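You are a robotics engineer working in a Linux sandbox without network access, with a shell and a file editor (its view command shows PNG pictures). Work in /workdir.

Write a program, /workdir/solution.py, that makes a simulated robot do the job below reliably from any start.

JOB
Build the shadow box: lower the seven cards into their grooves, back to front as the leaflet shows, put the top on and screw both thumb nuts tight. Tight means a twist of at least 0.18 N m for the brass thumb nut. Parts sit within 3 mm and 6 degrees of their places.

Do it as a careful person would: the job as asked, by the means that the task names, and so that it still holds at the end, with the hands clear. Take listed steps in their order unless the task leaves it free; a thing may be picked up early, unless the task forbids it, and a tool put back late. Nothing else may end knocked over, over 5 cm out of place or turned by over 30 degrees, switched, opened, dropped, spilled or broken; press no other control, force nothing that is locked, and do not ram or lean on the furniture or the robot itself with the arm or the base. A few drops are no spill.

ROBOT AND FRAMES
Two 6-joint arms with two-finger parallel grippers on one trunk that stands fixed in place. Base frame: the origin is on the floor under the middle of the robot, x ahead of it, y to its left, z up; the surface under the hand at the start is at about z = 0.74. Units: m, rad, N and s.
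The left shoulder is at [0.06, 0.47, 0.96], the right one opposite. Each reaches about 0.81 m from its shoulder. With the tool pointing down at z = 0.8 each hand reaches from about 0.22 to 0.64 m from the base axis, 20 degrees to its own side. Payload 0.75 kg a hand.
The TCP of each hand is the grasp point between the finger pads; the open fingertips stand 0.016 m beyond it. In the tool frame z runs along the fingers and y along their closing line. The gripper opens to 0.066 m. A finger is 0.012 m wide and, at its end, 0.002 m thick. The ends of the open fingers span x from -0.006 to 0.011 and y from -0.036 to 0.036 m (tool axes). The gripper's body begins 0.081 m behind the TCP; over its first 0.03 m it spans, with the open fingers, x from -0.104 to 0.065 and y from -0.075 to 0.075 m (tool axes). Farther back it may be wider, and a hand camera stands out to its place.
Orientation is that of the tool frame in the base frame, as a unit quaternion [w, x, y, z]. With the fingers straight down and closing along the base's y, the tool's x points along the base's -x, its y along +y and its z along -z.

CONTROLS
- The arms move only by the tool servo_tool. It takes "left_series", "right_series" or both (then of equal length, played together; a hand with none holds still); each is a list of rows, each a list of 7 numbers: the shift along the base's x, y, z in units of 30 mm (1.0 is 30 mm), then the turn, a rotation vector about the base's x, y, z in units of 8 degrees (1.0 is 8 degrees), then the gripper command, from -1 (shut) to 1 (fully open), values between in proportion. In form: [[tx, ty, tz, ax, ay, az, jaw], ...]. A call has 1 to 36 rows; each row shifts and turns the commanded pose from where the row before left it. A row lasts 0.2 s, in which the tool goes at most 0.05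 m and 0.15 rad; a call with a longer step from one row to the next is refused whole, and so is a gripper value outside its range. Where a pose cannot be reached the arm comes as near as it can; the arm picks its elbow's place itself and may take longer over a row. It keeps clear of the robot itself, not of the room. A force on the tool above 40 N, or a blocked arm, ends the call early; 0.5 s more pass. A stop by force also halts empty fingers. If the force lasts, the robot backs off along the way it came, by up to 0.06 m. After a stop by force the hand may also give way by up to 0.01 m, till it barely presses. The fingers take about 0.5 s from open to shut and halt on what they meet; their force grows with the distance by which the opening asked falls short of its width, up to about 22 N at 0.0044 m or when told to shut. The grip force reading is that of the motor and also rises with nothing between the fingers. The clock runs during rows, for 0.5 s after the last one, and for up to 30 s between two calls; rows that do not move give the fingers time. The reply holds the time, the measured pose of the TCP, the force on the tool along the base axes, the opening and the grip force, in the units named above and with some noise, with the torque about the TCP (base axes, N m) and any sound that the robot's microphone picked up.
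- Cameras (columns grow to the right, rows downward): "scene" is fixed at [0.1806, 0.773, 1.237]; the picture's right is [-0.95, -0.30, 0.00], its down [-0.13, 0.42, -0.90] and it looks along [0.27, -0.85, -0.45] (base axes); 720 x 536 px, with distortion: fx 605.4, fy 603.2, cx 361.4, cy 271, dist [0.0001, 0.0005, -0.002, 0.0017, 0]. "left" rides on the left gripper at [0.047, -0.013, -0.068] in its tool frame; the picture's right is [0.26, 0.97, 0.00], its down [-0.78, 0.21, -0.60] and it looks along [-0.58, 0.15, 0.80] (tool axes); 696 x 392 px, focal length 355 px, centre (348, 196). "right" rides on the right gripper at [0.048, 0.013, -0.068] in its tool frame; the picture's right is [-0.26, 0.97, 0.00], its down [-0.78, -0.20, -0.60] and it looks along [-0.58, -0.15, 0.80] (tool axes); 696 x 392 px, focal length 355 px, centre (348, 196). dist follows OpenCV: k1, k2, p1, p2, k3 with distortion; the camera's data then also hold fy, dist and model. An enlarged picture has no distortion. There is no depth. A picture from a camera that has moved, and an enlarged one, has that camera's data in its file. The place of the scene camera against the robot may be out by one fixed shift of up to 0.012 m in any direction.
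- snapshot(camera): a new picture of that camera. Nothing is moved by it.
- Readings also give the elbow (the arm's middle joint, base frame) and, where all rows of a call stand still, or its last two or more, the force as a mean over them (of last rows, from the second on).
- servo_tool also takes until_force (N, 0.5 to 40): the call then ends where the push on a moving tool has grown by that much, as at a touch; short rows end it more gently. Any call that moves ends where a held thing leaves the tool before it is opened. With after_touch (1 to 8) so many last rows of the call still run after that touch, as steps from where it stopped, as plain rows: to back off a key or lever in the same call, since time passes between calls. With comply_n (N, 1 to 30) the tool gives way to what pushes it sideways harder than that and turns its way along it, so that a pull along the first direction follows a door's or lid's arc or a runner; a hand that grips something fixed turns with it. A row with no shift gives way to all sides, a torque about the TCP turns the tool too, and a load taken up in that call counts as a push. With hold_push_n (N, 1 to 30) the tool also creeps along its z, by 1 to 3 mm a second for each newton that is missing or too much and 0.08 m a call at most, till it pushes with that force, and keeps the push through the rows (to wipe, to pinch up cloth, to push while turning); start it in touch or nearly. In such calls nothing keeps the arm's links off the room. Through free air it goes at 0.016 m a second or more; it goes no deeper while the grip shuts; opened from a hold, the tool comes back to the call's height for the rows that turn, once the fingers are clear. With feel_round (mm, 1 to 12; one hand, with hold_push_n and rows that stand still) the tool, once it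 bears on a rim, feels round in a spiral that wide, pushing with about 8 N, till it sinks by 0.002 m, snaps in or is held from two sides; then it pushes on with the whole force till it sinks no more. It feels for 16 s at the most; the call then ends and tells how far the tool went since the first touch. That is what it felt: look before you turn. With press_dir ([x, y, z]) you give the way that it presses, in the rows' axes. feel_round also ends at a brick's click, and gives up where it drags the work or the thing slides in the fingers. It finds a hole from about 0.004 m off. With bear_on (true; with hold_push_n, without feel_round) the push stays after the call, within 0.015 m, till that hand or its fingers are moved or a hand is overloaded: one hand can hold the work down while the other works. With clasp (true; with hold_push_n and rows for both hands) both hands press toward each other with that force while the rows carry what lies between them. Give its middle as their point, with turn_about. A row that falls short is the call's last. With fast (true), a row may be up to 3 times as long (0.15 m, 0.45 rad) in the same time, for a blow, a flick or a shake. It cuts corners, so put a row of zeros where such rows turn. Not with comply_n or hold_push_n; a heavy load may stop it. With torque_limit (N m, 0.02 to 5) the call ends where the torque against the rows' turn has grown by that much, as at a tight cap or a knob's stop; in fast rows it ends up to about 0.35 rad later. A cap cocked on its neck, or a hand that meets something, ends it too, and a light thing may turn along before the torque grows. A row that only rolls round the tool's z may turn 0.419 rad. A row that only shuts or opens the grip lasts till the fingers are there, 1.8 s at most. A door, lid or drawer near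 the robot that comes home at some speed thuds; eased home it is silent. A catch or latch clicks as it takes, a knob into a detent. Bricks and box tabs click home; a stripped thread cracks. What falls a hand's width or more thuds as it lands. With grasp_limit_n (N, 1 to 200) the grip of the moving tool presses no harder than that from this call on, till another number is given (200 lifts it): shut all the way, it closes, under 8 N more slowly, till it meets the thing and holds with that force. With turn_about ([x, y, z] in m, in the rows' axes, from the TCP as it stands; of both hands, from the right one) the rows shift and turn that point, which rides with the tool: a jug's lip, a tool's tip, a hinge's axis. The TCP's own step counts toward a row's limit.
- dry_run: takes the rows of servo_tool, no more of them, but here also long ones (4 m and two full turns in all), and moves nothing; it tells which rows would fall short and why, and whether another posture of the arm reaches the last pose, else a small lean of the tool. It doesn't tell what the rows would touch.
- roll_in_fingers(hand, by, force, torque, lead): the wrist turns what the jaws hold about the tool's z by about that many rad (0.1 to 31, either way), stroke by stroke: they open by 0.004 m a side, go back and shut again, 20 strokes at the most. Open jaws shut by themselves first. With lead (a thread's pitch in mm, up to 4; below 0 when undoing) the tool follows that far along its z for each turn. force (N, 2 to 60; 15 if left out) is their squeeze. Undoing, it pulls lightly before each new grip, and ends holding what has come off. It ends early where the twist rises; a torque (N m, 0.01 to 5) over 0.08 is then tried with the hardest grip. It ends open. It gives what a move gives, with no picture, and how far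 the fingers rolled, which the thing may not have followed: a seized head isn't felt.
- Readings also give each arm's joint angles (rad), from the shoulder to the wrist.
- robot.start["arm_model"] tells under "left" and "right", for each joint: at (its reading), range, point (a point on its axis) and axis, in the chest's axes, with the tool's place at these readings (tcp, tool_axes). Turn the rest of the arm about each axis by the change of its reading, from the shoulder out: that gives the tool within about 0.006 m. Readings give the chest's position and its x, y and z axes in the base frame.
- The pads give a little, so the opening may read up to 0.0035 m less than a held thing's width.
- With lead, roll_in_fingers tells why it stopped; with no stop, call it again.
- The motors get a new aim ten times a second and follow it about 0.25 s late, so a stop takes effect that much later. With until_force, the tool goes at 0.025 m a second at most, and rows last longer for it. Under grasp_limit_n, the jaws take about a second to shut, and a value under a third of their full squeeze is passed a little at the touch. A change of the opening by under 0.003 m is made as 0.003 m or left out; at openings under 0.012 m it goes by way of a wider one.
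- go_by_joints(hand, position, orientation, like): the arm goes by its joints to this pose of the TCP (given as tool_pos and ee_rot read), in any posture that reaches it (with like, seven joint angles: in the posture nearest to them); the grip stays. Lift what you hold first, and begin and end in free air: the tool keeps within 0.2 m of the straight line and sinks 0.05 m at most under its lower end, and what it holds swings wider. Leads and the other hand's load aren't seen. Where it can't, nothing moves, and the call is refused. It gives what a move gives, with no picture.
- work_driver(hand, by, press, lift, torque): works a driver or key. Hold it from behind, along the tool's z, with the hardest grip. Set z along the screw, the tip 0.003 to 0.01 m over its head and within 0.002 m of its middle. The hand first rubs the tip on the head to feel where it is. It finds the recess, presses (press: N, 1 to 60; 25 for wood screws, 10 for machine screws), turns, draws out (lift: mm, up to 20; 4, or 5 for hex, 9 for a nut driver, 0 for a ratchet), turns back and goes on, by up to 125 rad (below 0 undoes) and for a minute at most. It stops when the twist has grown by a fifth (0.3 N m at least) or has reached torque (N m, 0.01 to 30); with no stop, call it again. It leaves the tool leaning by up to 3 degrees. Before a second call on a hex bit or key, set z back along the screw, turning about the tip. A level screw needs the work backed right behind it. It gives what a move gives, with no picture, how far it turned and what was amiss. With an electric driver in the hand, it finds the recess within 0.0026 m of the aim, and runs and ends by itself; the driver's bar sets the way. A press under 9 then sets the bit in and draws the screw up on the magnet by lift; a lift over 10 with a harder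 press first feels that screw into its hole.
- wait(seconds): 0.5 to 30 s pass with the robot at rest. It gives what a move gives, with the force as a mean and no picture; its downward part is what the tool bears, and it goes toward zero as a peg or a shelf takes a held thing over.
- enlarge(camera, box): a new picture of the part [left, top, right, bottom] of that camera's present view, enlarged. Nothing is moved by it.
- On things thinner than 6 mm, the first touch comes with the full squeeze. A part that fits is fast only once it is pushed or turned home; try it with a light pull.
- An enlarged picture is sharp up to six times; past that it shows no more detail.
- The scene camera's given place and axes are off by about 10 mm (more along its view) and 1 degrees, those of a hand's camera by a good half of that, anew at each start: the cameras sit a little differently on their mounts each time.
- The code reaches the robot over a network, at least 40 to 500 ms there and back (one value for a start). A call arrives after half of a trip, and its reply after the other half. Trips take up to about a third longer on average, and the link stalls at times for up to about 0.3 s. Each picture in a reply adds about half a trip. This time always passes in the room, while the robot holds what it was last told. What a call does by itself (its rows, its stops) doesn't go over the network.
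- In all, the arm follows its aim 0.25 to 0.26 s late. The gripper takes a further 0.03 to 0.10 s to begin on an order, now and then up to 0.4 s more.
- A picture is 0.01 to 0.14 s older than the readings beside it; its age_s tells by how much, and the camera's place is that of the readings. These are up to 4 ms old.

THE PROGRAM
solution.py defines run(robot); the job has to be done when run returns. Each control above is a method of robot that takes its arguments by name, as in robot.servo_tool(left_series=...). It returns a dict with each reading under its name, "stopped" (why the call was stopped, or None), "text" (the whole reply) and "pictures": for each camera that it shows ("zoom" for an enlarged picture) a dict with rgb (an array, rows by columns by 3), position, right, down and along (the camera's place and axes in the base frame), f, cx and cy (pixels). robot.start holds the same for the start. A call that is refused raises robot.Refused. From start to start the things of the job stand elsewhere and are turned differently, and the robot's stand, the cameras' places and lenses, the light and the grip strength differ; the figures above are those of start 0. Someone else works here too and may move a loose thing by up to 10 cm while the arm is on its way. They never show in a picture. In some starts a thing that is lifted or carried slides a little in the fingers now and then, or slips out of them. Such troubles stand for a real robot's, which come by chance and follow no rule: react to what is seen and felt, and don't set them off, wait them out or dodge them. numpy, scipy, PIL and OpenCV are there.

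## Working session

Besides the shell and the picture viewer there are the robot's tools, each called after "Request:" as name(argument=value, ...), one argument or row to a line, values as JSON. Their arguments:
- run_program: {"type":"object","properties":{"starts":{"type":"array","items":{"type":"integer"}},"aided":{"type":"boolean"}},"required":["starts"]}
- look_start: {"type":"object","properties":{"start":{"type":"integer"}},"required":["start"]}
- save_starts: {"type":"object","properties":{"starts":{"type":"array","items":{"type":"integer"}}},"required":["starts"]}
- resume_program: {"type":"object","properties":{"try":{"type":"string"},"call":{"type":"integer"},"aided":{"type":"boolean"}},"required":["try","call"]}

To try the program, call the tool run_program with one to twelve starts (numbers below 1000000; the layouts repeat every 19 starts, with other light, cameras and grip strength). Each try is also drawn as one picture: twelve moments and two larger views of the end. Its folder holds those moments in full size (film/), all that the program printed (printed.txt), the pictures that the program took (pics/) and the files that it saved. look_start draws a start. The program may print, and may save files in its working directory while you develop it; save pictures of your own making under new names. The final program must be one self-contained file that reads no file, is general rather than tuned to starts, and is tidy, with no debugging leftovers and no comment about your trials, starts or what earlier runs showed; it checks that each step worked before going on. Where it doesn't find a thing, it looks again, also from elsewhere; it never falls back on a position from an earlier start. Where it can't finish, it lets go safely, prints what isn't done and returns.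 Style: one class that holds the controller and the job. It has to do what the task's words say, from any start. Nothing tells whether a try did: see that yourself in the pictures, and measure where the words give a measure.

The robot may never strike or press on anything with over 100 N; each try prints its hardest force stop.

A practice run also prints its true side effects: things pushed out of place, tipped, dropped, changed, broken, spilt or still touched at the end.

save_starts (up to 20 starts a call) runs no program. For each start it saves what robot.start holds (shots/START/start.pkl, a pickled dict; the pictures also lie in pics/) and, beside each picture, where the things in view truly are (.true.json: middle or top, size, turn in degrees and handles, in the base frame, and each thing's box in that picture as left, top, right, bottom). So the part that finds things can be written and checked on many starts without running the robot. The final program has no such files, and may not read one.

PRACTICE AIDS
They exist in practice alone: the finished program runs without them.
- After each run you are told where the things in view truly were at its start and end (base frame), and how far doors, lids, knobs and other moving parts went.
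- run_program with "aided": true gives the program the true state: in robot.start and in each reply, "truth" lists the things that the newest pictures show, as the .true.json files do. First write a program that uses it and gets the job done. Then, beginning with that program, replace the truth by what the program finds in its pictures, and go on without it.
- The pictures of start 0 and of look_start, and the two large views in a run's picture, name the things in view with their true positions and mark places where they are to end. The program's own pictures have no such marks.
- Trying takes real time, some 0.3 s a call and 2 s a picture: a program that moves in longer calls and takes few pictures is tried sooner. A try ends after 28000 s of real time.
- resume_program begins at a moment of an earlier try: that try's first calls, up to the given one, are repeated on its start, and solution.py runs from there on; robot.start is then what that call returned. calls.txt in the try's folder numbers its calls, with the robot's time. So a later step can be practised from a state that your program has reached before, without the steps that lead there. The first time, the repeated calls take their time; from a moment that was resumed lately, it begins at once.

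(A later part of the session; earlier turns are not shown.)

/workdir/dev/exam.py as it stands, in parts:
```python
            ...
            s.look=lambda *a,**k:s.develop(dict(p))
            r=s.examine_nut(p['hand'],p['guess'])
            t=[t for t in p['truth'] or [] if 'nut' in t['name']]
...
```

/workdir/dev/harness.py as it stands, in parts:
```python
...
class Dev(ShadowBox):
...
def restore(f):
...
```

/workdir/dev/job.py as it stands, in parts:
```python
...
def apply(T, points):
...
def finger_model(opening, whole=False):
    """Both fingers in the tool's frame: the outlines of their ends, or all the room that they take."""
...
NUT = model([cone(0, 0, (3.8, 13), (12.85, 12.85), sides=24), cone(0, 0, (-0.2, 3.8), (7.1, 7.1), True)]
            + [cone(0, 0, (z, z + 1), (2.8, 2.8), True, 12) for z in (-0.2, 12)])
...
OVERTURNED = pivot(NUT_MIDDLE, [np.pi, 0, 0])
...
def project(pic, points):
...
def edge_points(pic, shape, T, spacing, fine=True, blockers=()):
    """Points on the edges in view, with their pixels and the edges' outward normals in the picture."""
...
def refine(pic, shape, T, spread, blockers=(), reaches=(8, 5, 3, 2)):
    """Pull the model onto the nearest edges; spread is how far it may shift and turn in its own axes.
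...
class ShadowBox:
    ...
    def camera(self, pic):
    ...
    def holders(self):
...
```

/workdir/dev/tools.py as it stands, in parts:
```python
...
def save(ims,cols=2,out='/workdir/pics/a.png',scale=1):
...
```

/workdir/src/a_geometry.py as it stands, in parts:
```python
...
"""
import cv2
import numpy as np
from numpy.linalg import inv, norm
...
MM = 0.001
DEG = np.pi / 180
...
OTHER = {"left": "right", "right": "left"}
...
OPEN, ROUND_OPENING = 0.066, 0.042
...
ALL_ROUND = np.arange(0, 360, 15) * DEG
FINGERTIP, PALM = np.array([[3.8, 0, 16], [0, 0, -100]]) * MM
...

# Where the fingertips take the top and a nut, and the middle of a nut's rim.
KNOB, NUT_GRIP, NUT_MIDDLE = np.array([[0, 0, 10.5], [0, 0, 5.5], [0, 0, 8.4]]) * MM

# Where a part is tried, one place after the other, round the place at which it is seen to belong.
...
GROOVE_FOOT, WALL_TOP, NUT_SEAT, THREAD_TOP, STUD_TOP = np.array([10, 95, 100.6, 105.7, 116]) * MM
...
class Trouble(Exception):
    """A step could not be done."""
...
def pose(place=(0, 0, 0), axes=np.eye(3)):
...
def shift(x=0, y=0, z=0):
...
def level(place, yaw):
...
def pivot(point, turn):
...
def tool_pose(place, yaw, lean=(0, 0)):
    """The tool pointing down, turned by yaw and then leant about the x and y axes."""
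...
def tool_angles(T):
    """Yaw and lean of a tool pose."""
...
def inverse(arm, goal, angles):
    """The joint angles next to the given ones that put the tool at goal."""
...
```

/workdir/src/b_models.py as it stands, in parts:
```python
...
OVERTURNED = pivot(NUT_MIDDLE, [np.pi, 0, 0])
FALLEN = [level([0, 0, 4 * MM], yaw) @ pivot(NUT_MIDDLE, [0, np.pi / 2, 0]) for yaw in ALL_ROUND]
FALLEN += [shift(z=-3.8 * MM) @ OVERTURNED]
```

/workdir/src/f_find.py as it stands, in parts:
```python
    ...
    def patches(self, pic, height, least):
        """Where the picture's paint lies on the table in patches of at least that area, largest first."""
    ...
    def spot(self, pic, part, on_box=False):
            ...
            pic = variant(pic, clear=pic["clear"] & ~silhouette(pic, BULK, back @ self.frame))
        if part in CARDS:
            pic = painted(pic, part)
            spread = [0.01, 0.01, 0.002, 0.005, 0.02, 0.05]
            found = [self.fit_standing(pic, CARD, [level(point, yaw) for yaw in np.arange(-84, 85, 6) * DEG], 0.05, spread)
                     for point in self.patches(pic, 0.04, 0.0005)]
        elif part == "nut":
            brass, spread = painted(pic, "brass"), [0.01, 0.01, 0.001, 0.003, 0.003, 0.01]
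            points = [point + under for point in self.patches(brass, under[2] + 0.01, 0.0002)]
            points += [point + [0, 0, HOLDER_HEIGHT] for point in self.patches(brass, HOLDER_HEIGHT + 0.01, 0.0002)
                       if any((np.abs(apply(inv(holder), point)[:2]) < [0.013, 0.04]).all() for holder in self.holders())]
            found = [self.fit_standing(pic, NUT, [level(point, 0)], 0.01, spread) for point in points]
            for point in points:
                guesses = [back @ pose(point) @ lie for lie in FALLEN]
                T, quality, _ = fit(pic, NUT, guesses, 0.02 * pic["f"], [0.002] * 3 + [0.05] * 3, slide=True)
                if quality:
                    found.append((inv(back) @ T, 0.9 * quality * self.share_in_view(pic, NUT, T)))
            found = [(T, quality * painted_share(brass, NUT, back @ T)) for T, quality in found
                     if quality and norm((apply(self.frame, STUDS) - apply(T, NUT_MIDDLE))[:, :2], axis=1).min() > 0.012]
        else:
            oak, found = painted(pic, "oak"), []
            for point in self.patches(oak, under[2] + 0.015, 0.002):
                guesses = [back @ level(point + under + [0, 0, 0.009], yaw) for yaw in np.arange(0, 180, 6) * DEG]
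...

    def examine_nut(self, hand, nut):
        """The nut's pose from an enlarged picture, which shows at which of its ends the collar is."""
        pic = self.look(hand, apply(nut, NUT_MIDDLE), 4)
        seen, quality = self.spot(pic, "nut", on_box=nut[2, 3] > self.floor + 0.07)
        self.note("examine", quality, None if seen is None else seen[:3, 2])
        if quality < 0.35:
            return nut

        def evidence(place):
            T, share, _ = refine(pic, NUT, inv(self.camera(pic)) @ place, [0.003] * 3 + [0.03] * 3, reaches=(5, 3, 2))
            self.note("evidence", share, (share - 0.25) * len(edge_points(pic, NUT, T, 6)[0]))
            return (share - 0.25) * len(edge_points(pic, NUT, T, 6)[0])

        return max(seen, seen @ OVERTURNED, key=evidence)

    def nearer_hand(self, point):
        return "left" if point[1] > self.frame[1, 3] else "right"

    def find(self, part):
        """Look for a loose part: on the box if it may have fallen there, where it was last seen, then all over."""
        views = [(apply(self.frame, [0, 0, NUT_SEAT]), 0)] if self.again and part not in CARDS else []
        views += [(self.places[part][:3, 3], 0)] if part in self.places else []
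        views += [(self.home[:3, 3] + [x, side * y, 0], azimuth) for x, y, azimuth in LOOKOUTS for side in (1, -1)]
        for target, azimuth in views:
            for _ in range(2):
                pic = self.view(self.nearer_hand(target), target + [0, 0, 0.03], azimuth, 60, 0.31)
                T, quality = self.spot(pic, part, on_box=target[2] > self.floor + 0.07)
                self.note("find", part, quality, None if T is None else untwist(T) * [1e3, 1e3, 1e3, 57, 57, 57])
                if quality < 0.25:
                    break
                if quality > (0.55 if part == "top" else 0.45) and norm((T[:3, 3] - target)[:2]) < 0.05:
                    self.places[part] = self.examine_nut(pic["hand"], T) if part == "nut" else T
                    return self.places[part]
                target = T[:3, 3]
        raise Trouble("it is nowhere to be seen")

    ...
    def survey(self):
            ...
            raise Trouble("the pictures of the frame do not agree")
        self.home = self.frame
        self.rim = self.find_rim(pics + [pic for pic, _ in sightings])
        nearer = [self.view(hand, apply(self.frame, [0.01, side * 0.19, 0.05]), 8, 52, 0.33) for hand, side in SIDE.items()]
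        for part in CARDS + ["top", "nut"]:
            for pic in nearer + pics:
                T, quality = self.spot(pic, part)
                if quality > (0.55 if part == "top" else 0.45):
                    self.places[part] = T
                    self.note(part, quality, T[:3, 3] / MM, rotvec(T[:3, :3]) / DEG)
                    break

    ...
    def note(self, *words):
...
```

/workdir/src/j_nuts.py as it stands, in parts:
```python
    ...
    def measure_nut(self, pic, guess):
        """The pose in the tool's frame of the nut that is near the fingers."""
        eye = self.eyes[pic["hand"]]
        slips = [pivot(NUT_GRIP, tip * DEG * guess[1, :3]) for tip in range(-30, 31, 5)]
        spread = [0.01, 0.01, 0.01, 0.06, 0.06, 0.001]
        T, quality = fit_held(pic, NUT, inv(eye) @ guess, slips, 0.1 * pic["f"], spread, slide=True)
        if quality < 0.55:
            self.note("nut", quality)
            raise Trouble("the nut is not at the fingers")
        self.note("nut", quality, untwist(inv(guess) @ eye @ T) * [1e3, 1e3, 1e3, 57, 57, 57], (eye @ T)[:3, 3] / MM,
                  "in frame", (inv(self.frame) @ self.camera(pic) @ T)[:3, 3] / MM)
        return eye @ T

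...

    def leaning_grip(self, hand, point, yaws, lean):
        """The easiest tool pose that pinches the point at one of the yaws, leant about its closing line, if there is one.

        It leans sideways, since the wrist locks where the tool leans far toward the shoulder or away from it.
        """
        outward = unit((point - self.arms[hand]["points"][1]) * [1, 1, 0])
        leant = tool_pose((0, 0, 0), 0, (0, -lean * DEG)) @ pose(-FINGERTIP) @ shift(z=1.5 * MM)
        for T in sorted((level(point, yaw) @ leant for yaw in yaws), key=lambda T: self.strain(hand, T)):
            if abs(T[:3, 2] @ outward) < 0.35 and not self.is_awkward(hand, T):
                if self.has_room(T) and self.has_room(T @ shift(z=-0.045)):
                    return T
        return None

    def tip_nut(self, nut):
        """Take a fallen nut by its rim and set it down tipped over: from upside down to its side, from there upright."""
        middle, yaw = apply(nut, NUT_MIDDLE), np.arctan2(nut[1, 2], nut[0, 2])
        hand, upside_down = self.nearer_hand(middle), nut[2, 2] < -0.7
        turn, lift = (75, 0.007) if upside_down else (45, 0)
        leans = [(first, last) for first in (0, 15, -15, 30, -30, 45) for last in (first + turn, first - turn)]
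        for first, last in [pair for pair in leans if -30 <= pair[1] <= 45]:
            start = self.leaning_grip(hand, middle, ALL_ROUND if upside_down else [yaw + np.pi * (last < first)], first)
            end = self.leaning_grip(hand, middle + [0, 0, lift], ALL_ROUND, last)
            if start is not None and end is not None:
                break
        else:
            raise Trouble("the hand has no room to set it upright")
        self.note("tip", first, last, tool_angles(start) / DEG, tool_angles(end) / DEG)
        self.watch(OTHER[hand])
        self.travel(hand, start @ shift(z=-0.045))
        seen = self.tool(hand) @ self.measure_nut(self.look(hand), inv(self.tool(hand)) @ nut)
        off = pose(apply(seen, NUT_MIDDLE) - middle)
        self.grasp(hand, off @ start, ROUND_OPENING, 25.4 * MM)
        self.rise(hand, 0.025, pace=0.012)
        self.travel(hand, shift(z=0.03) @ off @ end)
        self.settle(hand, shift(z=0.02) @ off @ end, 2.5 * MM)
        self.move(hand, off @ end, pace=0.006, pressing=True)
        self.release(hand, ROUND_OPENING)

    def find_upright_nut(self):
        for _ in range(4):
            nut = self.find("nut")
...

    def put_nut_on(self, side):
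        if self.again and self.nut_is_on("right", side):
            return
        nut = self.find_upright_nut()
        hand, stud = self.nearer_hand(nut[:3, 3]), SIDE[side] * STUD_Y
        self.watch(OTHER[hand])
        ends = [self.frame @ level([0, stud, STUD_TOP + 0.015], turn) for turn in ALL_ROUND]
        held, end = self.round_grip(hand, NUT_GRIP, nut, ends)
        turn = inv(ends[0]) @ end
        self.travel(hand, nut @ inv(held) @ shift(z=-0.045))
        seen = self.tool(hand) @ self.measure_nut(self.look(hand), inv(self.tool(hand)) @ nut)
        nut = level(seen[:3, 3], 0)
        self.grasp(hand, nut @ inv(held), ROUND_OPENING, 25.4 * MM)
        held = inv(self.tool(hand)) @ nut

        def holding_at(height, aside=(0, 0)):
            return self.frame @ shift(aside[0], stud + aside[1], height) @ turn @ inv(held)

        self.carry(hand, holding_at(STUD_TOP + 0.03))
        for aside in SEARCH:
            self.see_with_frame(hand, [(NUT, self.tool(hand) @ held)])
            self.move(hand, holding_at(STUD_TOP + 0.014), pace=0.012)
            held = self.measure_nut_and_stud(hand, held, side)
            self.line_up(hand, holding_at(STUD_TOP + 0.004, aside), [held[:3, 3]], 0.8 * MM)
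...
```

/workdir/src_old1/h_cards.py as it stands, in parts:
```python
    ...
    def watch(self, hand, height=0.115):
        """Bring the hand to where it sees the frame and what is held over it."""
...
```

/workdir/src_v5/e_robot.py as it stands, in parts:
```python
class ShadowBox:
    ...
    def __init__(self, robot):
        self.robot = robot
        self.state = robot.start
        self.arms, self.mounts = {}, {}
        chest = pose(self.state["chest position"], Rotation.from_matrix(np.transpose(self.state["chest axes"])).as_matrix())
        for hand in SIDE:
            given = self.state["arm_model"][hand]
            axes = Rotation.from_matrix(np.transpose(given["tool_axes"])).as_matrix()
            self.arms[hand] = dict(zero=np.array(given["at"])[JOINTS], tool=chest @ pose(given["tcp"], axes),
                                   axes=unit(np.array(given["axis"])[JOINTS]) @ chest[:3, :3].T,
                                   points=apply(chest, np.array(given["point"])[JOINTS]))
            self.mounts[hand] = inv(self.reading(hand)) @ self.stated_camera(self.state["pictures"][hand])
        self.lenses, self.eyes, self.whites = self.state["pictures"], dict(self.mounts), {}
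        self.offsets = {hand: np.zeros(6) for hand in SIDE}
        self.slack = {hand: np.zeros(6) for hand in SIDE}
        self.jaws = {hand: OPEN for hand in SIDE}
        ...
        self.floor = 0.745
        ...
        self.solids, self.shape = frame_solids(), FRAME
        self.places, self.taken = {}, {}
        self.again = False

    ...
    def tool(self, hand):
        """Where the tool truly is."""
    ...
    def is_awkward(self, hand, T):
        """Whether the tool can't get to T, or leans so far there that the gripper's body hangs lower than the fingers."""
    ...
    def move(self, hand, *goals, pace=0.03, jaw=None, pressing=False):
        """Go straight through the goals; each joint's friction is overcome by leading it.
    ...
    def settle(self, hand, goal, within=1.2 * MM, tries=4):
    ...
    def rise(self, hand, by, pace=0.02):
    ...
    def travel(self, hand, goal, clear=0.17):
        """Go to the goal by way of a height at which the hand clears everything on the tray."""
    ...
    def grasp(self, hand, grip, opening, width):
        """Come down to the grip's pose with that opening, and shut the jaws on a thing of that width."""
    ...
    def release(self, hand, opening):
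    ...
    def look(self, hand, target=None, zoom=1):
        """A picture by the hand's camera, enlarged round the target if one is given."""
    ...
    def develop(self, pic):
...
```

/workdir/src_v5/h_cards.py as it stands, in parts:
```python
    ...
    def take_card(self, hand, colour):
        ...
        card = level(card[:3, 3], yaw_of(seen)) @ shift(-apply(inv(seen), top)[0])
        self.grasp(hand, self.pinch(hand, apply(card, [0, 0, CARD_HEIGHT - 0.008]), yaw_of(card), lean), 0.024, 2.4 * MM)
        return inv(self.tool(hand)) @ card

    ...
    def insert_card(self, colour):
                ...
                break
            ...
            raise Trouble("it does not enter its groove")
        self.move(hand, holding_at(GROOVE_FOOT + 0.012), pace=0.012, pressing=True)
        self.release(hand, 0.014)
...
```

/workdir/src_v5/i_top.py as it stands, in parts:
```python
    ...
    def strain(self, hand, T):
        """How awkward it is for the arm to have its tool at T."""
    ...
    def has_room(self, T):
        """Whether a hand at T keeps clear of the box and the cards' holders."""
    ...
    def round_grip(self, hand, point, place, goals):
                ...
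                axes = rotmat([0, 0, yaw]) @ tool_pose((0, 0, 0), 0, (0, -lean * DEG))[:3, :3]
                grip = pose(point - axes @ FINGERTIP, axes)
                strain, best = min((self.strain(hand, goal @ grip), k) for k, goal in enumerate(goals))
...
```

View /workdir/pics/a.png

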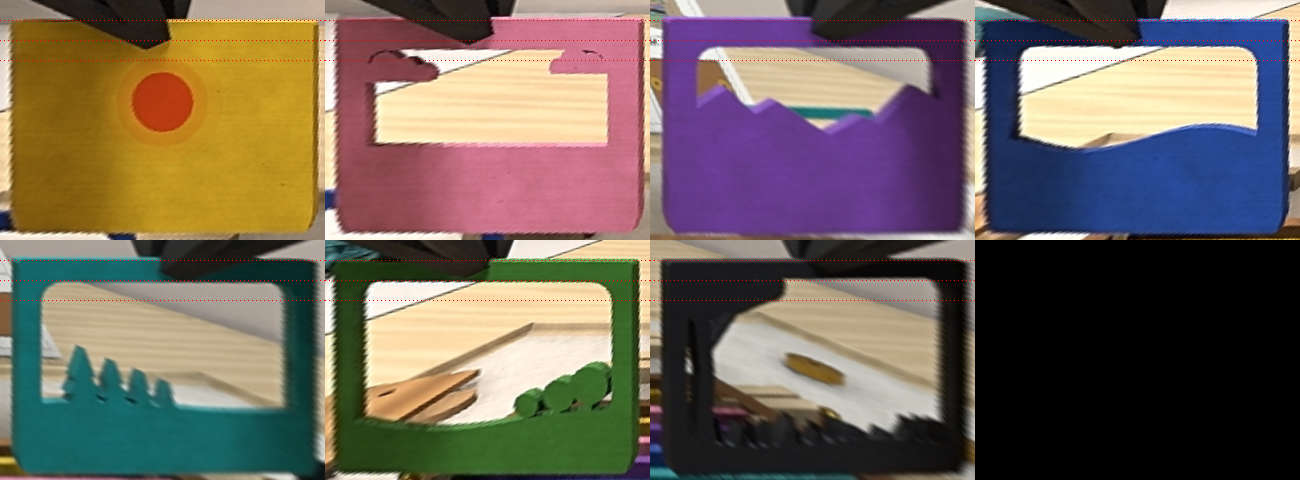

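```bash
cd /workdir && for s in 200 201 202 203 204 205 206 208 209 210 211; do echo == $s; sed -n '/INDUCED/,$p' runs/045_start$s/log.txt | grep -E "RESULT|TROUBLE|INDUCED| tip |find nut 0\.[1-9]" | cut -c1-135 | awk '/find/{n++; if(n>3) next} !/find/{n=0} {print}' | head -$([ $s = 201 -o $s = 203 ] && echo 14 || echo 0); sed -n '/INDUCED/,$p' runs/045_start$s/log.txt | grep -E "RESULT|TROUBLE|INDUCED| tip " | sed -E 's/^ *([0-9]+) +[0-9.]+ /\1 /; s/RESULT (\[[^]]*\]) (\[[^]]*\]) TRUTH \[\(\[([^]]*)\], ([0-9]+).*/R\1 t\4/; s/TROUBLE putting the \w+ nut on//; s/(tip \S+ \S+).*/\1/' | head -16 | tr '\n' '|' | tr -s ' '; echo; done
```

```text
== 200
221 INDUCED|224 R[0. 0. 1.] t0|224 tip -30 45|227 INDUCED END|227 the nut is not at the fingers|243 R[0. 0. 1.] t0|271 R[-0. 0. 1.] t0|
== 201
204 347.6 INDUCED
206 351.5 find nut 0.795 [ 504.19 -398.7   744.36   -0.      0.01    0.  ]
208 353.6 find nut 0.826 [ 504.61 -399.01  744.33   -0.      0.     -0.  ]
209 353.6 RESULT [-0.  0.  1.] [ 505.32 -398.84  752.91] TRUTH [([0.505, -0.4, 0.751], 0, 90.0)]
209 353.6 tip -30 45 [-45.    23.33  23.33] [-75.   -45.3  -12.14]
240 409.2 find nut 0.296 [ 506.38 -398.22  750.09   -0.27   -0.7     0.  ]
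250 427.6 find nut 0.532 [ 510.47 -406.47  756.46  -80.98   61.61   79.61]
256 434.6 INDUCED END
256 434.6 TROUBLE putting the left nut on it is nowhere to be seen
269 454.7 find nut 0.71 [ 434.56 -399.41  744.43   -0.     -0.     -0.  ]
271 456.9 find nut 0.729 [ 435.24 -399.13  744.35   -0.      0.     -0.  ]
272 456.9 RESULT [0. 0. 1.] [ 435.51 -398.71  752.91] TRUTH [([0.435, -0.4, 0.751], 0, 90.0)]
312 513.4 find nut 0.309 [ 511.87 -406.12  755.64  -90.93   52.78   89.53]
322 532.0 find nut 0.472 [ 509.86 -406.84  755.57  -80.03   61.52   79.4 ]
204 INDUCED|209 R[-0. 0. 1.] t0|209 tip -30 45|256 INDUCED END|256 it is nowhere to be seen|272 R[0. 0. 1.] t0|328 it is nowhere to be seen|373 it is nowhere to be seen|418 it is nowhere to be seen|463 it is nowhere to be seen|508 it is nowhere to be seen|
== 202
252 INDUCED|255 R[-0. 0. 1.] t0|255 tip -30 45|266 INDUCED END|266 it has slipped out of the fingers|280 R[-0. 0. 1.] t0|305 R[-0. 0. 1.] t0|
== 203
209 330.4 INDUCED
211 334.1 find nut 0.855 [ 496.63 -280.27  743.22    0.      0.      0.  ]
212 334.1 RESULT [0. 0. 1.] [ 496.99 -279.68  751.69] TRUTH [([0.498, -0.28, 0.751], 0, 155.0)]
212 334.1 tip -30 45 [-30.    16.5   28.58] [-90.  -46.9   0. ]
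246 390.4 find nut 0.388 [ 499.43 -286.73  754.91  -68.89   69.01   68.83]
260 413.1 INDUCED END
260 413.1 TROUBLE putting the left nut on it is nowhere to be seen
273 429.8 find nut 0.853 [ 437.87 -284.67  743.27   -0.     -0.     -0.  ]
275 431.5 find nut 0.909 [ 437.59 -284.46  743.29   -0.      0.     -0.  ]
276 431.5 RESULT [-0. -0.  1.] [ 438.15 -283.49  752.09] TRUTH [([0.439, -0.284, 0.751], 0, -98.0)]
319 491.0 find nut 0.394 [ 500.14 -286.48  755.12  -69.19   68.66   69.34]
325 501.3 find nut 0.241 [ 656.   -138.46  756.31   69.07   70.35  -67.43]
333 513.7 TROUBLE putting the right nut on it is nowhere to be seen
362 549.7 find nut 0.348 [ 501.7  -286.53  755.45  -69.43   69.24   68.79]
209 INDUCED|212 R[0. 0. 1.] t0|212 tip -30 45|260 INDUCED END|260 it is nowhere to be seen|276 R[-0. -0. 1.] t0|333 it is nowhere to be seen|378 it is nowhere to be seen|421 it is nowhere to be seen|466 it is nowhere to be seen|511 it is nowhere to be seen|
== 204
213 INDUCED|216 R[-0. 0. 1.] t0|216 tip -30 45|219 INDUCED END|219 the nut is not at the fingers|233 R[-0. 0. 1.] t0|258 R[-0. 0. 1.] t0|
== 205
254 INDUCED|257 R[-0. 0. 1.] t0|257 tip -30 45|260 INDUCED END|260 the nut is not at the fingers|274 R[0. 0. 1.] t0|308 R[0. 0. 1.] t0|
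== 206
238 INDUCED|241 it has slipped out of the fingers|257 R[0. 0. 1.] t0|285 R[ 0. -0.01 -1. ] t180|285 tip -30 45|323 R[0.01 1. 0. ] t90|323 tip 0 45|338 R[-0. 0. 1.] t0|
== 208
206 INDUCED|209 it has slipped out of the fingers|226 R[-0. 0. 1.] t0|267 R[ 0.55 0.84 -0. ] t90|267 the hand has no room to set it upright|283 R[0.55 0.84 0. ] t90|283 the hand has no room to set it upright|299 R[0.55 0.84 0. ] t90|299 the hand has no room to set it upright|315 R[0.55 0.84 0. ] t90|315 the hand has no room to set it upright|331 R[0.55 0.84 0. ] t90|331 the hand has no room to set it upright|
== 209
214 INDUCED|217 it has slipped out of the fingers|246 R[-0. 0. 1.] t0|275 R[-0. 0. 1.] t0|
== 210
237 INDUCED|240 it has slipped out of the fingers|252 R[-0. 0. 1.] t0|280 R[-0. 0. 1.] t0|
== 211
218 INDUCED|221 it has slipped out of the fingers|238 R[0. 0. 1.] t0|263 R[-1. 0.07 0.02] t35|263 the hand has no room to set it upright|278 R[-1. 0.06 0.02] t35|278 the hand has no room to set it upright|292 R[-1. 0.07 0.03] t35|292 the hand has no room to set it upright|306 R[-1. 0.06 0.03] t35|306 the hand has no room to set it upright|320 R[-1. 0.06 0.03] t35|320 the hand has no room to set it upright|
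```

```bash
cd /workdir && cat > t.py <<'E'
import sys; sys.path.insert(0,'dev')
from tools import *
ims=[]
for st,calls,pt in ((201,(236,238,240,250),(.508,-.401,.757)),(203,(242,244,246),(.5,-.282,.757)),(208,(266,267),(.395,-.105,.757)),(211,(262,263),(.481,-.169,.754))):
    s=restore('runs/045_start%d/log.pkl'%st)
    for p in s.pics:
        if (st in(208,211) and p['call'] in calls) or (st in (201,203) and 222<p['call']<252):
            P=apply(inv(s.camera(p)),np.array(pt)); c=project(p,P).astype(int)
            if not(0<c[0]<696 and 0<c[1]<392): continue
            r=int(0.04*p['f']/P[2]); im=np.pad(p['rgb'],((400,400),(400,400),(0,0)))[c[1]+400-r:c[1]+400+r,c[0]+400-r:c[0]+400+r]
            im=cv2.resize(im,(210,210),interpolation=cv2.INTER_CUBIC); cv2.putText(im,'%d %d'%(st,p['call']),(2,12),0,.45,(255,0,0)); ims.append(im)
save(ims,6)
E
python3 t.py; sed -n '/INDUCED/,$p' runs/045_start201/log.txt | sed -n '8,36p' | cut -c1-150
```

```text
209 353.6 evidence 0.473 31.191
209 353.6 RESULT [-0.  0.  1.] [ 505.32 -398.84  752.91] TRUTH [([0.505, -0.4, 0.751], 0, 90.0)]
209 353.6 tip -30 45 [-45.    23.33  23.33] [-75.   -45.3  -12.14]
210 357.7   mv left [254.  85. 953.] [-65. -26.  -7.] err [ 1.7  0.7 11.3] 1.8deg st 0.384 F [0.2, -1.4, -0.3] op 0.0655
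211 361.7   mv right [ 530. -424.  801.] [-45.  23.  23.] err [-3.5  0.5 -4.5] 1.3deg st 0.548 F [13.4, 0.0, -2.6] op 0.066
212 361.7 nut 0.595 [ 0.48  0.13 -0.84  2.93 -7.01 -0.02] [ 8.66  3.   46.14] in frame [ 159.68 -336.39   17.62]
213 363.4   mv right [ 513. -406.  784.] [-45.  23.  23.] err [ 0.1 -0.4  0.4] 0.4deg st 0.530 F [11.6, -0.9, -2.1] op 0.042
214 364.9   mv right [ 513. -406.  764.] [-45.  23.  23.] err [-2.8  0.4  1.1] 0.5deg st 0.531 F [4.7, -0.2, -1.5] op 0.042
215 366.1   mv right [ 513. -406.  764.] [-45.  23.  23.] err [-0.5  0.5  0.8] 0.2deg st 0.531 F [0.7, 0.2, -0.4] op 0.042
216 367.2 grip 0.025 32.9
217 368.8   mv right [ 512. -406.  790.] [-45.  23.  23.] err [-0.4 -0.8 -1.9] 0.5deg st 0.529 F [-6.7, 0.3, -2.2] op 0.0248
218 374.9   mv right [ 503. -391.  803.] [-75. -45. -12.] err [ 2.8 -1.7  3.6] 2.7deg st 0.461 F [-4.3, -2.3, -0.2] op 0.0248
219 376.2   mv right [ 503. -391.  793.] [-75. -45. -12.] err [ 0.2  1.9 -1.4] 0.5deg st 0.462 F [2.3, 1.4, -1.8] op 0.0248
220 378.0   mv right [ 503. -391.  773.] [-75. -45. -12.] err [-0.6 -2.  -1.6] 0.2deg st 0.464 F [-2.8, -3.1, -1.3] op 0.0248
222 381.6   mv right [ 502. -393.  822.] [-75. -45. -12.] err [ 0.6 -0.5 -0.9] 0.6deg st 0.459 F [3.5, 0.8, -1.8] op 0.0418
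223 387.5   mv right [ 391. -399.  971.] [5. 7. 6.] err [3.6 1.5 8.3] 1.7deg st 0.412 F [0.9, 0.8, -0.4] op 0.0658
224 387.5 find nut 0 None
225 391.2   mv left [337. 232. 970.] [-5. -7.  6.] err [ 0.5 -1.6 -0.9] 1.1deg st 0.421 F [-2.0, 2.1, -2.8] op 0.0655
226 391.2 find nut 0 None
227 393.2   mv right [ 336. -410.  971.] [5. 7. 6.] err [ 2.1 -1.5  1.6] 0.2deg st 0.364 F [1.7, 0.3, 0.5] op 0.0658
228 393.2 find nut 0 None
229 395.7   mv left [337.  72. 970.] [-5. -7.  6.] err [-2.2  1.2 -5.6] 0.5deg st 0.520 F [-5.5, 6.8, -4.4] op 0.0655
230 395.7 find nut 0 None
231 398.2   mv right [ 336. -250.  971.] [5. 7. 6.] err [-2.2 -0.9 -8.4] 0.7deg st 0.412 F [-3.2, -2.5, -3.5] op 0.0658
232 398.2 find nut 0 None
233 400.9   mv left [187. 212. 970.] [-5. -7.  6.] err [ 2.3 -3.6  8.5] 1.0deg st 0.345 F [1.2, -4.7, 1.3] op 0.0655
234 400.9 find nut 0 None
235 403.6   mv right [ 186. -390.  971.] [5. 7. 6.] err [0.5 1.  7.5] 1.1deg st 0.261 F [0.8, 1.5, 0.3] op 0.0658
236 403.6 find nut 0 None
```

View /workdir/pics/a.png

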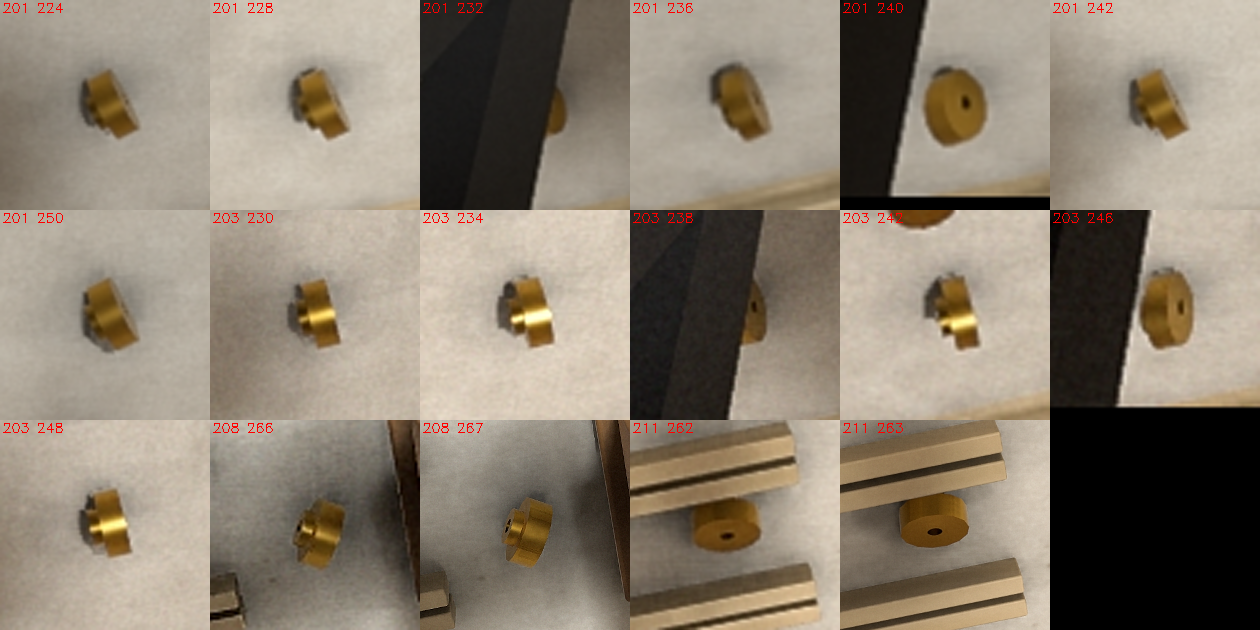

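```bash
cd /workdir && sed -n '/INDUCED/,$p' runs/045_start206/log.txt | grep -E "^ *(28[4-9]|29[0-9]|32[2-9]|33[0-8]) " | grep -vE " mv .*(left)" | cut -c1-140 | grep -E "nut |evid|exam|grip"; python3 - <<'E'
def sub(f,a,b):
    s=open(f).read(); assert s.count(a)==1,(f,a,s.count(a)); open(f,'w').write(s.replace(a,b))
def between(f,a,b,new):
    s=open(f).read(); i=s.index(a); j=s.index(b,i); open(f,'w').write(s[:i]+new+s[j:])
s=open('src/b_models.py').read(); s=s[:s.index('FALLEN = ')]
s+='''FALLEN = [level([0, 0, height * MM], yaw) @ pivot(NUT_MIDDLE, [0, tilt * DEG, 0])
          for tilt, height, yaws in ((35, 2, ALL_ROUND), (90, 4, ALL_ROUND), (180, -3.8, [0])) for yaw in yaws]
'''
open('src/b_models.py','w').write(s)
sub('src/a_geometry.py','import cv2\n','from itertools import product\n\nimport cv2\n')
sub('src/a_geometry.py','''# Where the fingertips take the top and a nut, and the middle of a nut's rim.
KNOB, NUT_GRIP, NUT_MIDDLE = np.array([[0, 0, 10.5], [0, 0, 5.5], [0, 0, 8.4]]) * MM
''','''# How far the fingers reach down over a card, the top's knob and a nut, and the middle of a nut's rim.
PINCH = 14 * MM
KNOB, NUT_GRIP, NUT_MIDDLE = np.array([[0, 0, 7.5], [0, 0, 1.8], [0, 0, 8.4]]) * MM
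''')
sub('src/i_top.py','grip = pose(point - axes @ FINGERTIP, axes)','grip = pose(point + [0, 0, 5 * MM * abs(axes[2, 0])] - axes @ FINGERTIP, axes)')
sub('src/h_cards.py','CARD_HEIGHT - 0.008]','CARD_HEIGHT - PINCH]')
sub('src/h_cards.py','holding_at(GROOVE_FOOT + 0.012)','holding_at(GROOVE_FOOT + PINCH + 0.004)')
sub('src/j_nuts.py','pivot(NUT_GRIP, tip','pivot(NUT_MIDDLE, tip')
sub('src/f_find.py','under[2] + 0.01, 0.0002)','under[2] + 0.01, 0.0001)')
sub('src/f_find.py','HOLDER_HEIGHT + 0.01, 0.0002)','HOLDER_HEIGHT + 0.01, 0.0001)')
sub('src/e_robot.py','self.places, self.taken = {}, {}','self.places, self.taken, self.vacated = {}, {}, []')
between('src/j_nuts.py','    def leaning_grip','    def put_nut_on','''    def leaning_grip(self, hand, point, yaws, lean):
        """The easiest tool pose that pinches the point at one of the yaws, leant about its closing line, if any.

        The wrist must be neither straight, where it would flip, nor bent to its stop.
        """
        leant = tool_pose((0, 0, 0), 0, (0, -lean * DEG)) @ pose(-FINGERTIP) @ shift(z=2 * MM)
        for T in sorted((level(point, yaw) @ leant for yaw in yaws), key=lambda T: self.strain(hand, T)):
            *_, swing, bend, _ = inverse(self.arms[hand], T, self.arms[hand]["zero"])
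            if abs(swing) < 1.5 and 0.7 < bend < 1.9 and not self.is_awkward(hand, T):
                if self.has_room(T) and self.has_room(T @ shift(z=-0.045)):
                    return T
        return None

    def tipping_grips(self, hand, nut):
        """The tool poses that take a fallen nut and set it down tipped toward upright, or else with more room round it."""
        middle, yaw = apply(nut, NUT_MIDDLE), np.arctan2(nut[1, 2], nut[0, 2])
        tilt = np.arctan2(norm(nut[:2, 2]), nut[2, 2]) / DEG
        spots = [place + [0, 0, 0.012] for place in self.vacated[:1]] + [middle + [0, 0, 0.006 * (tilt > 150)]]
        leans = (0, 15, -15, 30, -30, 45)
        for turn, spot, lean, way in product((min(15 * round(tilt / 30), 75), 0), spots, leans, (1, -1)):
            if lean + way * turn in leans:
                start = self.leaning_grip(hand, middle, ALL_ROUND if tilt > 150 else [yaw + np.pi * (way < 0)], lean)
                end = None if start is None else self.leaning_grip(hand, spot, ALL_ROUND, lean + way * turn)
                if end is not None:
                    self.note("tip", lean, lean + way * turn, tool_angles(start) / DEG, tool_angles(end) / DEG)
                    return start, end
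        raise Trouble("the hand has no room to set it upright")

    def tip_nut(self, nut):
        """Take a fallen nut by its rim and tip it over: from upside down onto its side, and from there upright."""
        hand = self.nearer_hand(nut[:3, 3])
        start, end = self.tipping_grips(hand, nut)
        self.watch(OTHER[hand])
        self.travel(hand, start @ shift(z=-0.045))
        seen = self.tool(hand) @ self.measure_nut(self.look(hand), inv(self.tool(hand)) @ nut)
        self.grasp(hand, pose(apply(seen - nut, NUT_MIDDLE)) @ start, ROUND_OPENING, 25.4 * MM)
        self.rise(hand, 0.025, pace=0.012)
        self.travel(hand, shift(z=0.03) @ end)
        self.settle(hand, shift(z=0.02) @ end, 2.5 * MM)
        self.move(hand, end, pace=0.006, pressing=True)
        self.release(hand, ROUND_OPENING)

    def find_upright_nut(self):
        for _ in range(5):
            nut = self.find("nut")
            if nut[2, 2] > 0.95:
                return level(nut[:3, 3], 0)
            self.tip_nut(nut)
        raise Trouble("it does not stay upright")

''')
sub('src/j_nuts.py','''        held = inv(self.tool(hand)) @ nut

''','''        self.vacated.append(nut[:3, 3])
        held = inv(self.tool(hand)) @ nut

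''')
E
python3 dev/build.py; python3 dev/exam.py 045_start{206,208,211,209,210} 044_start1 | awk '!s[$1 $5 $6 $7]++'
cat > t.py <<'E'
import sys; sys.path.insert(0,'dev')
from tools import *
for st,calls in ((201,(224,228,236,240,242,250)),(203,(230,234,242,246,248)),(208,(266,)),(211,(262,)),(206,(284,322))):
    s=restore('runs/045_start%d/log.pkl'%st)
    for p in s.pics:
        if p['call'] in calls:
            s.frame=p['frame']; pa=s.patches
            tgt={201:(.508,-.401),203:(.5,-.282)}.get(st)
            if tgt: s.patches=lambda *a:[q for q in Dev.patches(s,*a) if norm(q[:2]-tgt)<.03]
            t=time.time(); T,q=s.spot(s.develop(p),'nut'); print(st,p['call'],'%.2f'%q,None if T is None else (T[:3,2],apply(T,NUT_MIDDLE)/MM),'%.2fs'%(time.time()-t))
    if st in (208,211,206):
        s.vacated=[np.array([.455,-.3,.745])]; t=time.time(); s.tipping_grips('right',T); print(time.time()-t)
E
python3 t.py
```

```text
284 481.8 find nut 0.776 [ 519.14 -248.47  744.91   -0.      0.     -0.  ]
285 481.8 examine 0.662 [ 0.   -0.01 -1.  ]
285 481.8 evidence 0.739 68.53
285 481.8 evidence 0.722 42.49
287 487.0 nut 0.708 [-0.01 -0.18 -1.38  0.49 -1.02  0.  ] [11.35  6.15 43.19] in frame [  89.65 -251.72   14.29]
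292 494.0 grip 0.023 26.1
322 549.5 find nut 0.602 [ 519.05 -242.05  756.87   68.61   68.7   -69.08]
323 549.5 examine 0.707 [0.01 1.   0.  ]
323 549.5 evidence 0.791 64.358
323 549.5 evidence 0.565 28.948
326 556.0 nut 0.895 [ 0.11 -0.91 -0.58 -0.2   0.23 -0.  ] [ 9.82 -3.79 58.74] in frame [  87.58 -261.5    11.05]
329 561.0 grip 0.023 26.0
337 579.2 find nut 0.882 [ 517.86 -258.53  745.01    0.      0.      0.  ]
338 579.2 examine 0.821 [-0.  0.  1.]
338 579.2 evidence 0.819 51.178
338 579.2 evidence 0.491 33.804
045_start206 226 q 0.82 [0. 0. 1.] margin 17.6 [(0, 90.0)]
045_start206 285 q 0.66 [ 0.   -0.01 -1.  ] margin 26.0 [(180, -108.0)]
045_start206 323 q 0.71 [0.01 1.   0.  ] margin 35.4 [(90, 0.0)]
045_start206 338 q 0.82 [-0.  0.  1.] margin 17.4 [(0, -22.0)]
045_start208 195 q 0.81 [-0.  0.  1.] margin 17.1 [(0, 90.0)]
045_start208 267 q 0.78 [ 0.55  0.84 -0.  ] margin 35.4 [(90, -33.0)]
045_start208 283 q 0.79 [0.55 0.84 0.  ] margin 35.9 [(90, -33.0)]
045_start211 209 q 0.82 [0. 0. 1.] margin 21.0 [(0, 27.0)]
045_start211 263 q 0.65 [ 0.56 -0.09  0.82] margin 20.9 [(35, -80.0)]
045_start211 278 q 0.62 [ 0.56 -0.08  0.82] margin 20.1 [(35, -80.0)]
045_start209 205 q 0.80 [-0.  0.  1.] margin 21.4 [(0, 154.0)]
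045_start210 226 q 0.81 [-0.  0.  1.] margin 20.2 [(0, 90.0)]
044_start1 24 q 0.82 [-0.  0.  1.] margin 21.5 [(0, 90.0)]
044_start1 53 q 0.81 [0. 0. 1.] margin 21.8 [(0, 98.0)]
044_start1 85 q 0.63 [-0.97 -0.25  0.01] margin 25.2 [(90, -75.0)]
044_start1 104 q 0.64 [ 0. -0. -1.] margin 25.0 [(180, 8.0)]
044_start1 136 q 0.65 [ 0.97  0.23 -0.01] margin 37.1 [(90, 104.0)]
044_start1 290 q 0.67 [ 0.97  0.26 -0.01] margin 37.4 [(90, 105.0)]
044_start1 327 q 0.69 [ 0.97  0.25 -0.01] margin 35.9 [(90, 105.0)]
044_start1 406 q 0.58 [-1.   -0.01  0.  ] margin 21.3 [(90, -89.0)]
201 224 0.54 (array([-0.26,  0.97, -0.01]), array([ 508.25, -398.16,  755.85])) 0.16s
201 228 0.41 (array([-0.26,  0.96, -0.02]), array([ 510.38, -397.53,  757.1 ])) 0.18s
201 236 0.34 (array([-0.25,  0.97, -0.  ]), array([ 506.63, -398.66,  754.8 ])) 0.16s
201 240 0.34 (array([-0.56,  0.15,  0.81]), array([ 510.94, -400.09,  753.93])) 0.16s
201 242 0.23 (array([-0.4 ,  0.42,  0.81]), array([ 507.79, -397.81,  754.2 ])) 0.16s
201 250 0.21 (array([-0.39,  0.4 ,  0.83]), array([ 509.21, -400.86,  754.83])) 0.15s
203 230 0.20 (array([-0.3 ,  0.5 ,  0.81]), array([ 500.35, -280.31,  753.4 ])) 0.15s
203 234 0.15 (array([-0.57, -0.01,  0.82]), array([ 498.32, -279.93,  752.84])) 0.15s
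203 242 0.09 (array([-0.57, -0.01,  0.82]), array([ 498.44, -277.38,  752.04])) 0.15s
203 246 0.39 (array([ 0.,  1., -0.]), array([ 499.44, -278.33,  754.9 ])) 0.15s
203 248 0.20 (array([-0.3 ,  0.49,  0.82]), array([ 500.7 , -279.8 ,  753.51])) 0.15s
208 266 0.27 (array([0.01, 0.58, 0.81]), array([ 401.13, -102.21,  754.74])) 0.16s
339 638.7 tip 15 30 [88.67 15.   -0.35] [-45.   -21.21 -21.21]
0.05562257766723633
211 262 0.36 (array([0., 0., 1.]), array([ 478.36, -172.63,  752.54])) 0.16sTraceback (most recent call last):
  File "/workdir/t.py", line 12, in <module>
    s.vacated=[np.array([.455,-.3,.745])]; t=time.time(); s.tipping_grips('right',T); print(time.time()-t)
                                                          ~~~~~~~~~~~~~~~^^^^^^^^^^^
  File "/workdir/dev/job.py", line 1280, in tipping_grips
    raise Trouble("the hand has no room to set it upright")
job.Trouble: the hand has no room to set it upright
```

```bash
cd /workdir && python3 - <<'E'
def sub(f,a,b):
    s=open(f).read(); assert s.count(a)==1,(f,a,s.count(a)); open(f,'w').write(s.replace(a,b))
def between(f,a,b,new):
    s=open(f).read(); i=s.index(a); j=s.index(b,i); open(f,'w').write(s[:i]+new+s[j:])
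sub('src/f_find.py','[0.002] * 3 + [0.05] * 3, slide=True)','[0.002] * 3 + [0.05] * 3, slide=True, likeliest=50)')
between('src/f_find.py','    def examine_nut','    def nearer_hand','''    def examine_nut(self, hand, nut):
        """The nut's pose and the quality from an enlarged picture, which shows at which of its ends the collar is."""
        pic = self.look(hand, apply(nut, NUT_MIDDLE), 4)
        nut, quality = self.spot(pic, "nut", on_box=nut[2, 3] > self.floor + 0.07)
        self.note("examine", quality, None if nut is None else nut[:3, 2])

        def evidence(place):
            T, share, _ = refine(pic, NUT, inv(self.camera(pic)) @ place, [0.003] * 3 + [0.03] * 3, reaches=(5, 3, 2))
            self.note("evidence", share, (share - 0.25) * len(edge_points(pic, NUT, T, 6)[0]))
            return (share - 0.25) * len(edge_points(pic, NUT, T, 6)[0])

        return (max(nut, nut @ OVERTURNED, key=evidence), quality) if quality else (None, 0)

''')
sub('src/f_find.py','''                if quality < 0.25:
                    break
''','''                if part == "nut" and quality > 0.15:
                    T, quality = self.examine_nut(pic["hand"], T)
                if quality < 0.25:
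                    break
''')
sub('src/f_find.py','''                    self.places[part] = self.examine_nut(pic["hand"], T) if part == "nut" else T
                    return self.places[part]
''','''                    self.places[part] = T
                    return T
''')
sub('dev/exam.py',"r=s.examine_nut(p['hand'],p['guess'])","r,_=s.examine_nut(p['hand'],p['guess'])\n            if r is None: print(d,p['call'],'none'); continue")
E
python3 dev/build.py; python3 dev/exam.py 045_start{206,208,211,209,210} 044_start1 | awk '!s[$1 $5 $6 $7]++'; python3 t.py
```

```text
045_start206 226 q 0.82 [0. 0. 1.] margin 17.6 [(0, 90.0)]
045_start206 285 q 0.66 [ 0.   -0.01 -1.  ] margin 26.0 [(180, -108.0)]
045_start206 323 q 0.71 [0.01 1.   0.  ] margin 35.4 [(90, 0.0)]
045_start206 338 q 0.82 [-0.  0.  1.] margin 17.4 [(0, -22.0)]
045_start208 195 q 0.81 [-0.  0.  1.] margin 17.1 [(0, 90.0)]
045_start208 267 q 0.78 [ 0.55  0.84 -0.  ] margin 35.4 [(90, -33.0)]
045_start208 283 q 0.79 [0.55 0.84 0.  ] margin 35.9 [(90, -33.0)]
045_start211 209 q 0.82 [0. 0. 1.] margin 21.0 [(0, 27.0)]
045_start211 263 q 0.65 [ 0.56 -0.09  0.82] margin 20.9 [(35, -80.0)]
045_start211 278 q 0.62 [ 0.56 -0.08  0.82] margin 20.1 [(35, -80.0)]
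045_start209 205 q 0.80 [-0.  0.  1.] margin 21.4 [(0, 154.0)]
045_start210 226 q 0.81 [-0.  0.  1.] margin 20.2 [(0, 90.0)]
044_start1 24 q 0.82 [-0.  0.  1.] margin 21.5 [(0, 90.0)]
044_start1 53 q 0.81 [0. 0. 1.] margin 21.8 [(0, 98.0)]
044_start1 85 q 0.63 [-0.97 -0.25  0.01] margin 25.2 [(90, -75.0)]
044_start1 104 q 0.64 [ 0. -0. -1.] margin 25.0 [(180, 8.0)]
044_start1 136 q 0.65 [ 0.97  0.23 -0.01] margin 37.1 [(90, 104.0)]
044_start1 290 q 0.67 [ 0.97  0.26 -0.01] margin 37.4 [(90, 105.0)]
044_start1 327 q 0.69 [ 0.97  0.25 -0.01] margin 35.9 [(90, 105.0)]
044_start1 406 q 0.58 [-1.   -0.01  0.  ] margin 21.3 [(90, -89.0)]
201 224 0.54 (array([-0.26,  0.97, -0.01]), array([ 508.25, -398.16,  755.85])) 0.42s
201 228 0.41 (array([-0.26,  0.96, -0.02]), array([ 510.38, -397.53,  757.1 ])) 0.39s
201 236 0.34 (array([-0.25,  0.97, -0.  ]), array([ 506.63, -398.66,  754.8 ])) 0.37s
201 240 0.51 (array([-0.25,  0.97, -0.01]), array([ 509.26, -399.18,  755.58])) 0.36s
201 242 0.50 (array([-0.26,  0.96, -0.02]), array([ 507.84, -398.05,  756.1 ])) 0.39s
201 250 0.53 (array([-0.27,  0.96, -0.02]), array([ 508.22, -398.38,  756.31])) 0.39s
203 230 0.58 (array([-0.,  1., -0.]), array([ 499.82, -280.52,  755.22])) 0.45s
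203 234 0.44 (array([-0.02,  1.  ,  0.03]), array([ 499.13, -279.57,  755.45])) 0.40s
203 242 0.47 (array([-0.01,  1.  ,  0.01]), array([ 500.78, -277.47,  755.13])) 0.38s
203 246 0.39 (array([ 0.,  1., -0.]), array([ 499.44, -278.33,  754.9 ])) 0.38s
203 248 0.24 (array([-0.56,  0.  ,  0.83]), array([ 501.06, -280.13,  753.75])) 0.54s
208 266 0.67 (array([0.52, 0.85, 0.01]), array([ 398.8 , -104.54,  755.57])) 0.40sTraceback (most recent call last):
  File "/workdir/t.py", line 12, in <module>
    s.vacated=[np.array([.455,-.3,.745])]; t=time.time(); s.tipping_grips('right',T); print(time.time()-t)
                                                          ~~~~~~~~~~~~~~~^^^^^^^^^^^
  File "/workdir/dev/job.py", line 1280, in tipping_grips
    raise Trouble("the hand has no room to set it upright")
job.Trouble: the hand has no room to set it upright
```

```bash
cd /workdir && cat > t2.py <<'E'
import sys; sys.path.insert(0,'dev')
from tools import *
for st,call in ((208,267),(211,263)):
    s=restore('runs/045_start%d/log.pkl'%st)
    p=[p for p in s.pics if p['call']==call][0]; s.frame=p['frame']; s.look=lambda *a,**k:s.develop(dict(p)); s.note=lambda *a:None
    nut,_=s.examine_nut('right',p['guess']); m=apply(nut,NUT_MIDDLE); yaw=np.arctan2(nut[1,2],nut[0,2]); hand='right'
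    for y in (yaw,yaw+np.pi):
        for lean in (-30,-15,0,15,30,45):
            T=level(m,y)@tool_pose((0,0,0),0,(0,-lean*DEG))@pose(-FINGERTIP)@shift(z=2*MM)
            q=inverse(s.arms[hand],T,s.arms[hand]['zero'])
            things=[(s.shape,s.frame)]+[(HOLDER,pl) for pl in s.holders()]
            g=[min(gap(t,part,inv(pl)@U) for t,pl in things)/MM for U in (T,T@shift(z=-.045)) for part in (finger_model(ROUND_OPENING,True),GRIPPER)]
            print(st,round(y/DEG),lean,q[3:5],s.is_awkward(hand,T),np.array(g))
E
python3 t2.py
```

```text
208 57 -30 [-0.07  2.  ] True [ -9.38 -24.38  -9.78 -16.3 ]
208 57 -15 [-0.04  1.42] False [ -6.75 -21.12  -8.4    1.38]
208 57 0 [-0.    0.99] False [ -6.96 -11.82  -3.69   7.72]
208 57 15 [0.09 0.57] False [ 1.94  1.79 10.53 24.03]
208 57 30 [0.63 0.18] False [ 5.89 15.78 23.59 37.35]
208 57 45 [2.62 0.34] False [ 2.01 -0.31 18.65 23.92]
208 237 -30 [0.74 0.16] False [ 4.06 -1.45 23.64 29.39]
208 237 -15 [0.09 0.55] False [  8.09 -12.33  14.42  19.66]
208 237 0 [0.   0.97] False [ -4.73 -12.98  -0.81   7.72]
208 237 15 [-0.04  1.39] False [ -6.84 -17.62  -8.4    1.38]
208 237 30 [-0.07  1.94] True [ -6.92 -23.53  -9.81 -11.91]
208 237 45 [-0.11  2.38] True [ -8.66 -24.43  -6.95 -24.36]
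211 -9 -30 [0.31 1.78] False [ 2.96 23.11 23.74 50.58]
211 -9 -15 [0.17 1.36] False [ 2.78 17.9  29.96 43.7 ]
211 -9 0 [0.   1.03] False [ 1.15 12.98 37.06 32.91]
211 -9 15 [-0.29  0.75] False [-0.97  9.47 29.34 23.05]
211 -9 30 [-0.8  0.6] False [-2.14  5.38 19.29  5.97]
211 -9 45 [-1.37  0.66] False [-3.47  5.36 16.68  5.78]
211 171 -30 [-0.82  0.59] True [-2.9   5.96 18.85  5.83]
211 171 -15 [-0.3   0.73] True [-1.42  5.96 28.34 18.36]
211 171 0 [-0.    1.01] True [ 0.04  6.69 37.04 32.91]
211 171 15 [0.17 1.34] True [ 1.82 17.9  29.22 45.78]
211 171 30 [0.31 1.74] True [ 2.96 17.65 22.69 50.58]
211 171 45 [0.43 2.01] True [ 2.63  0.43 16.4  29.56]
```

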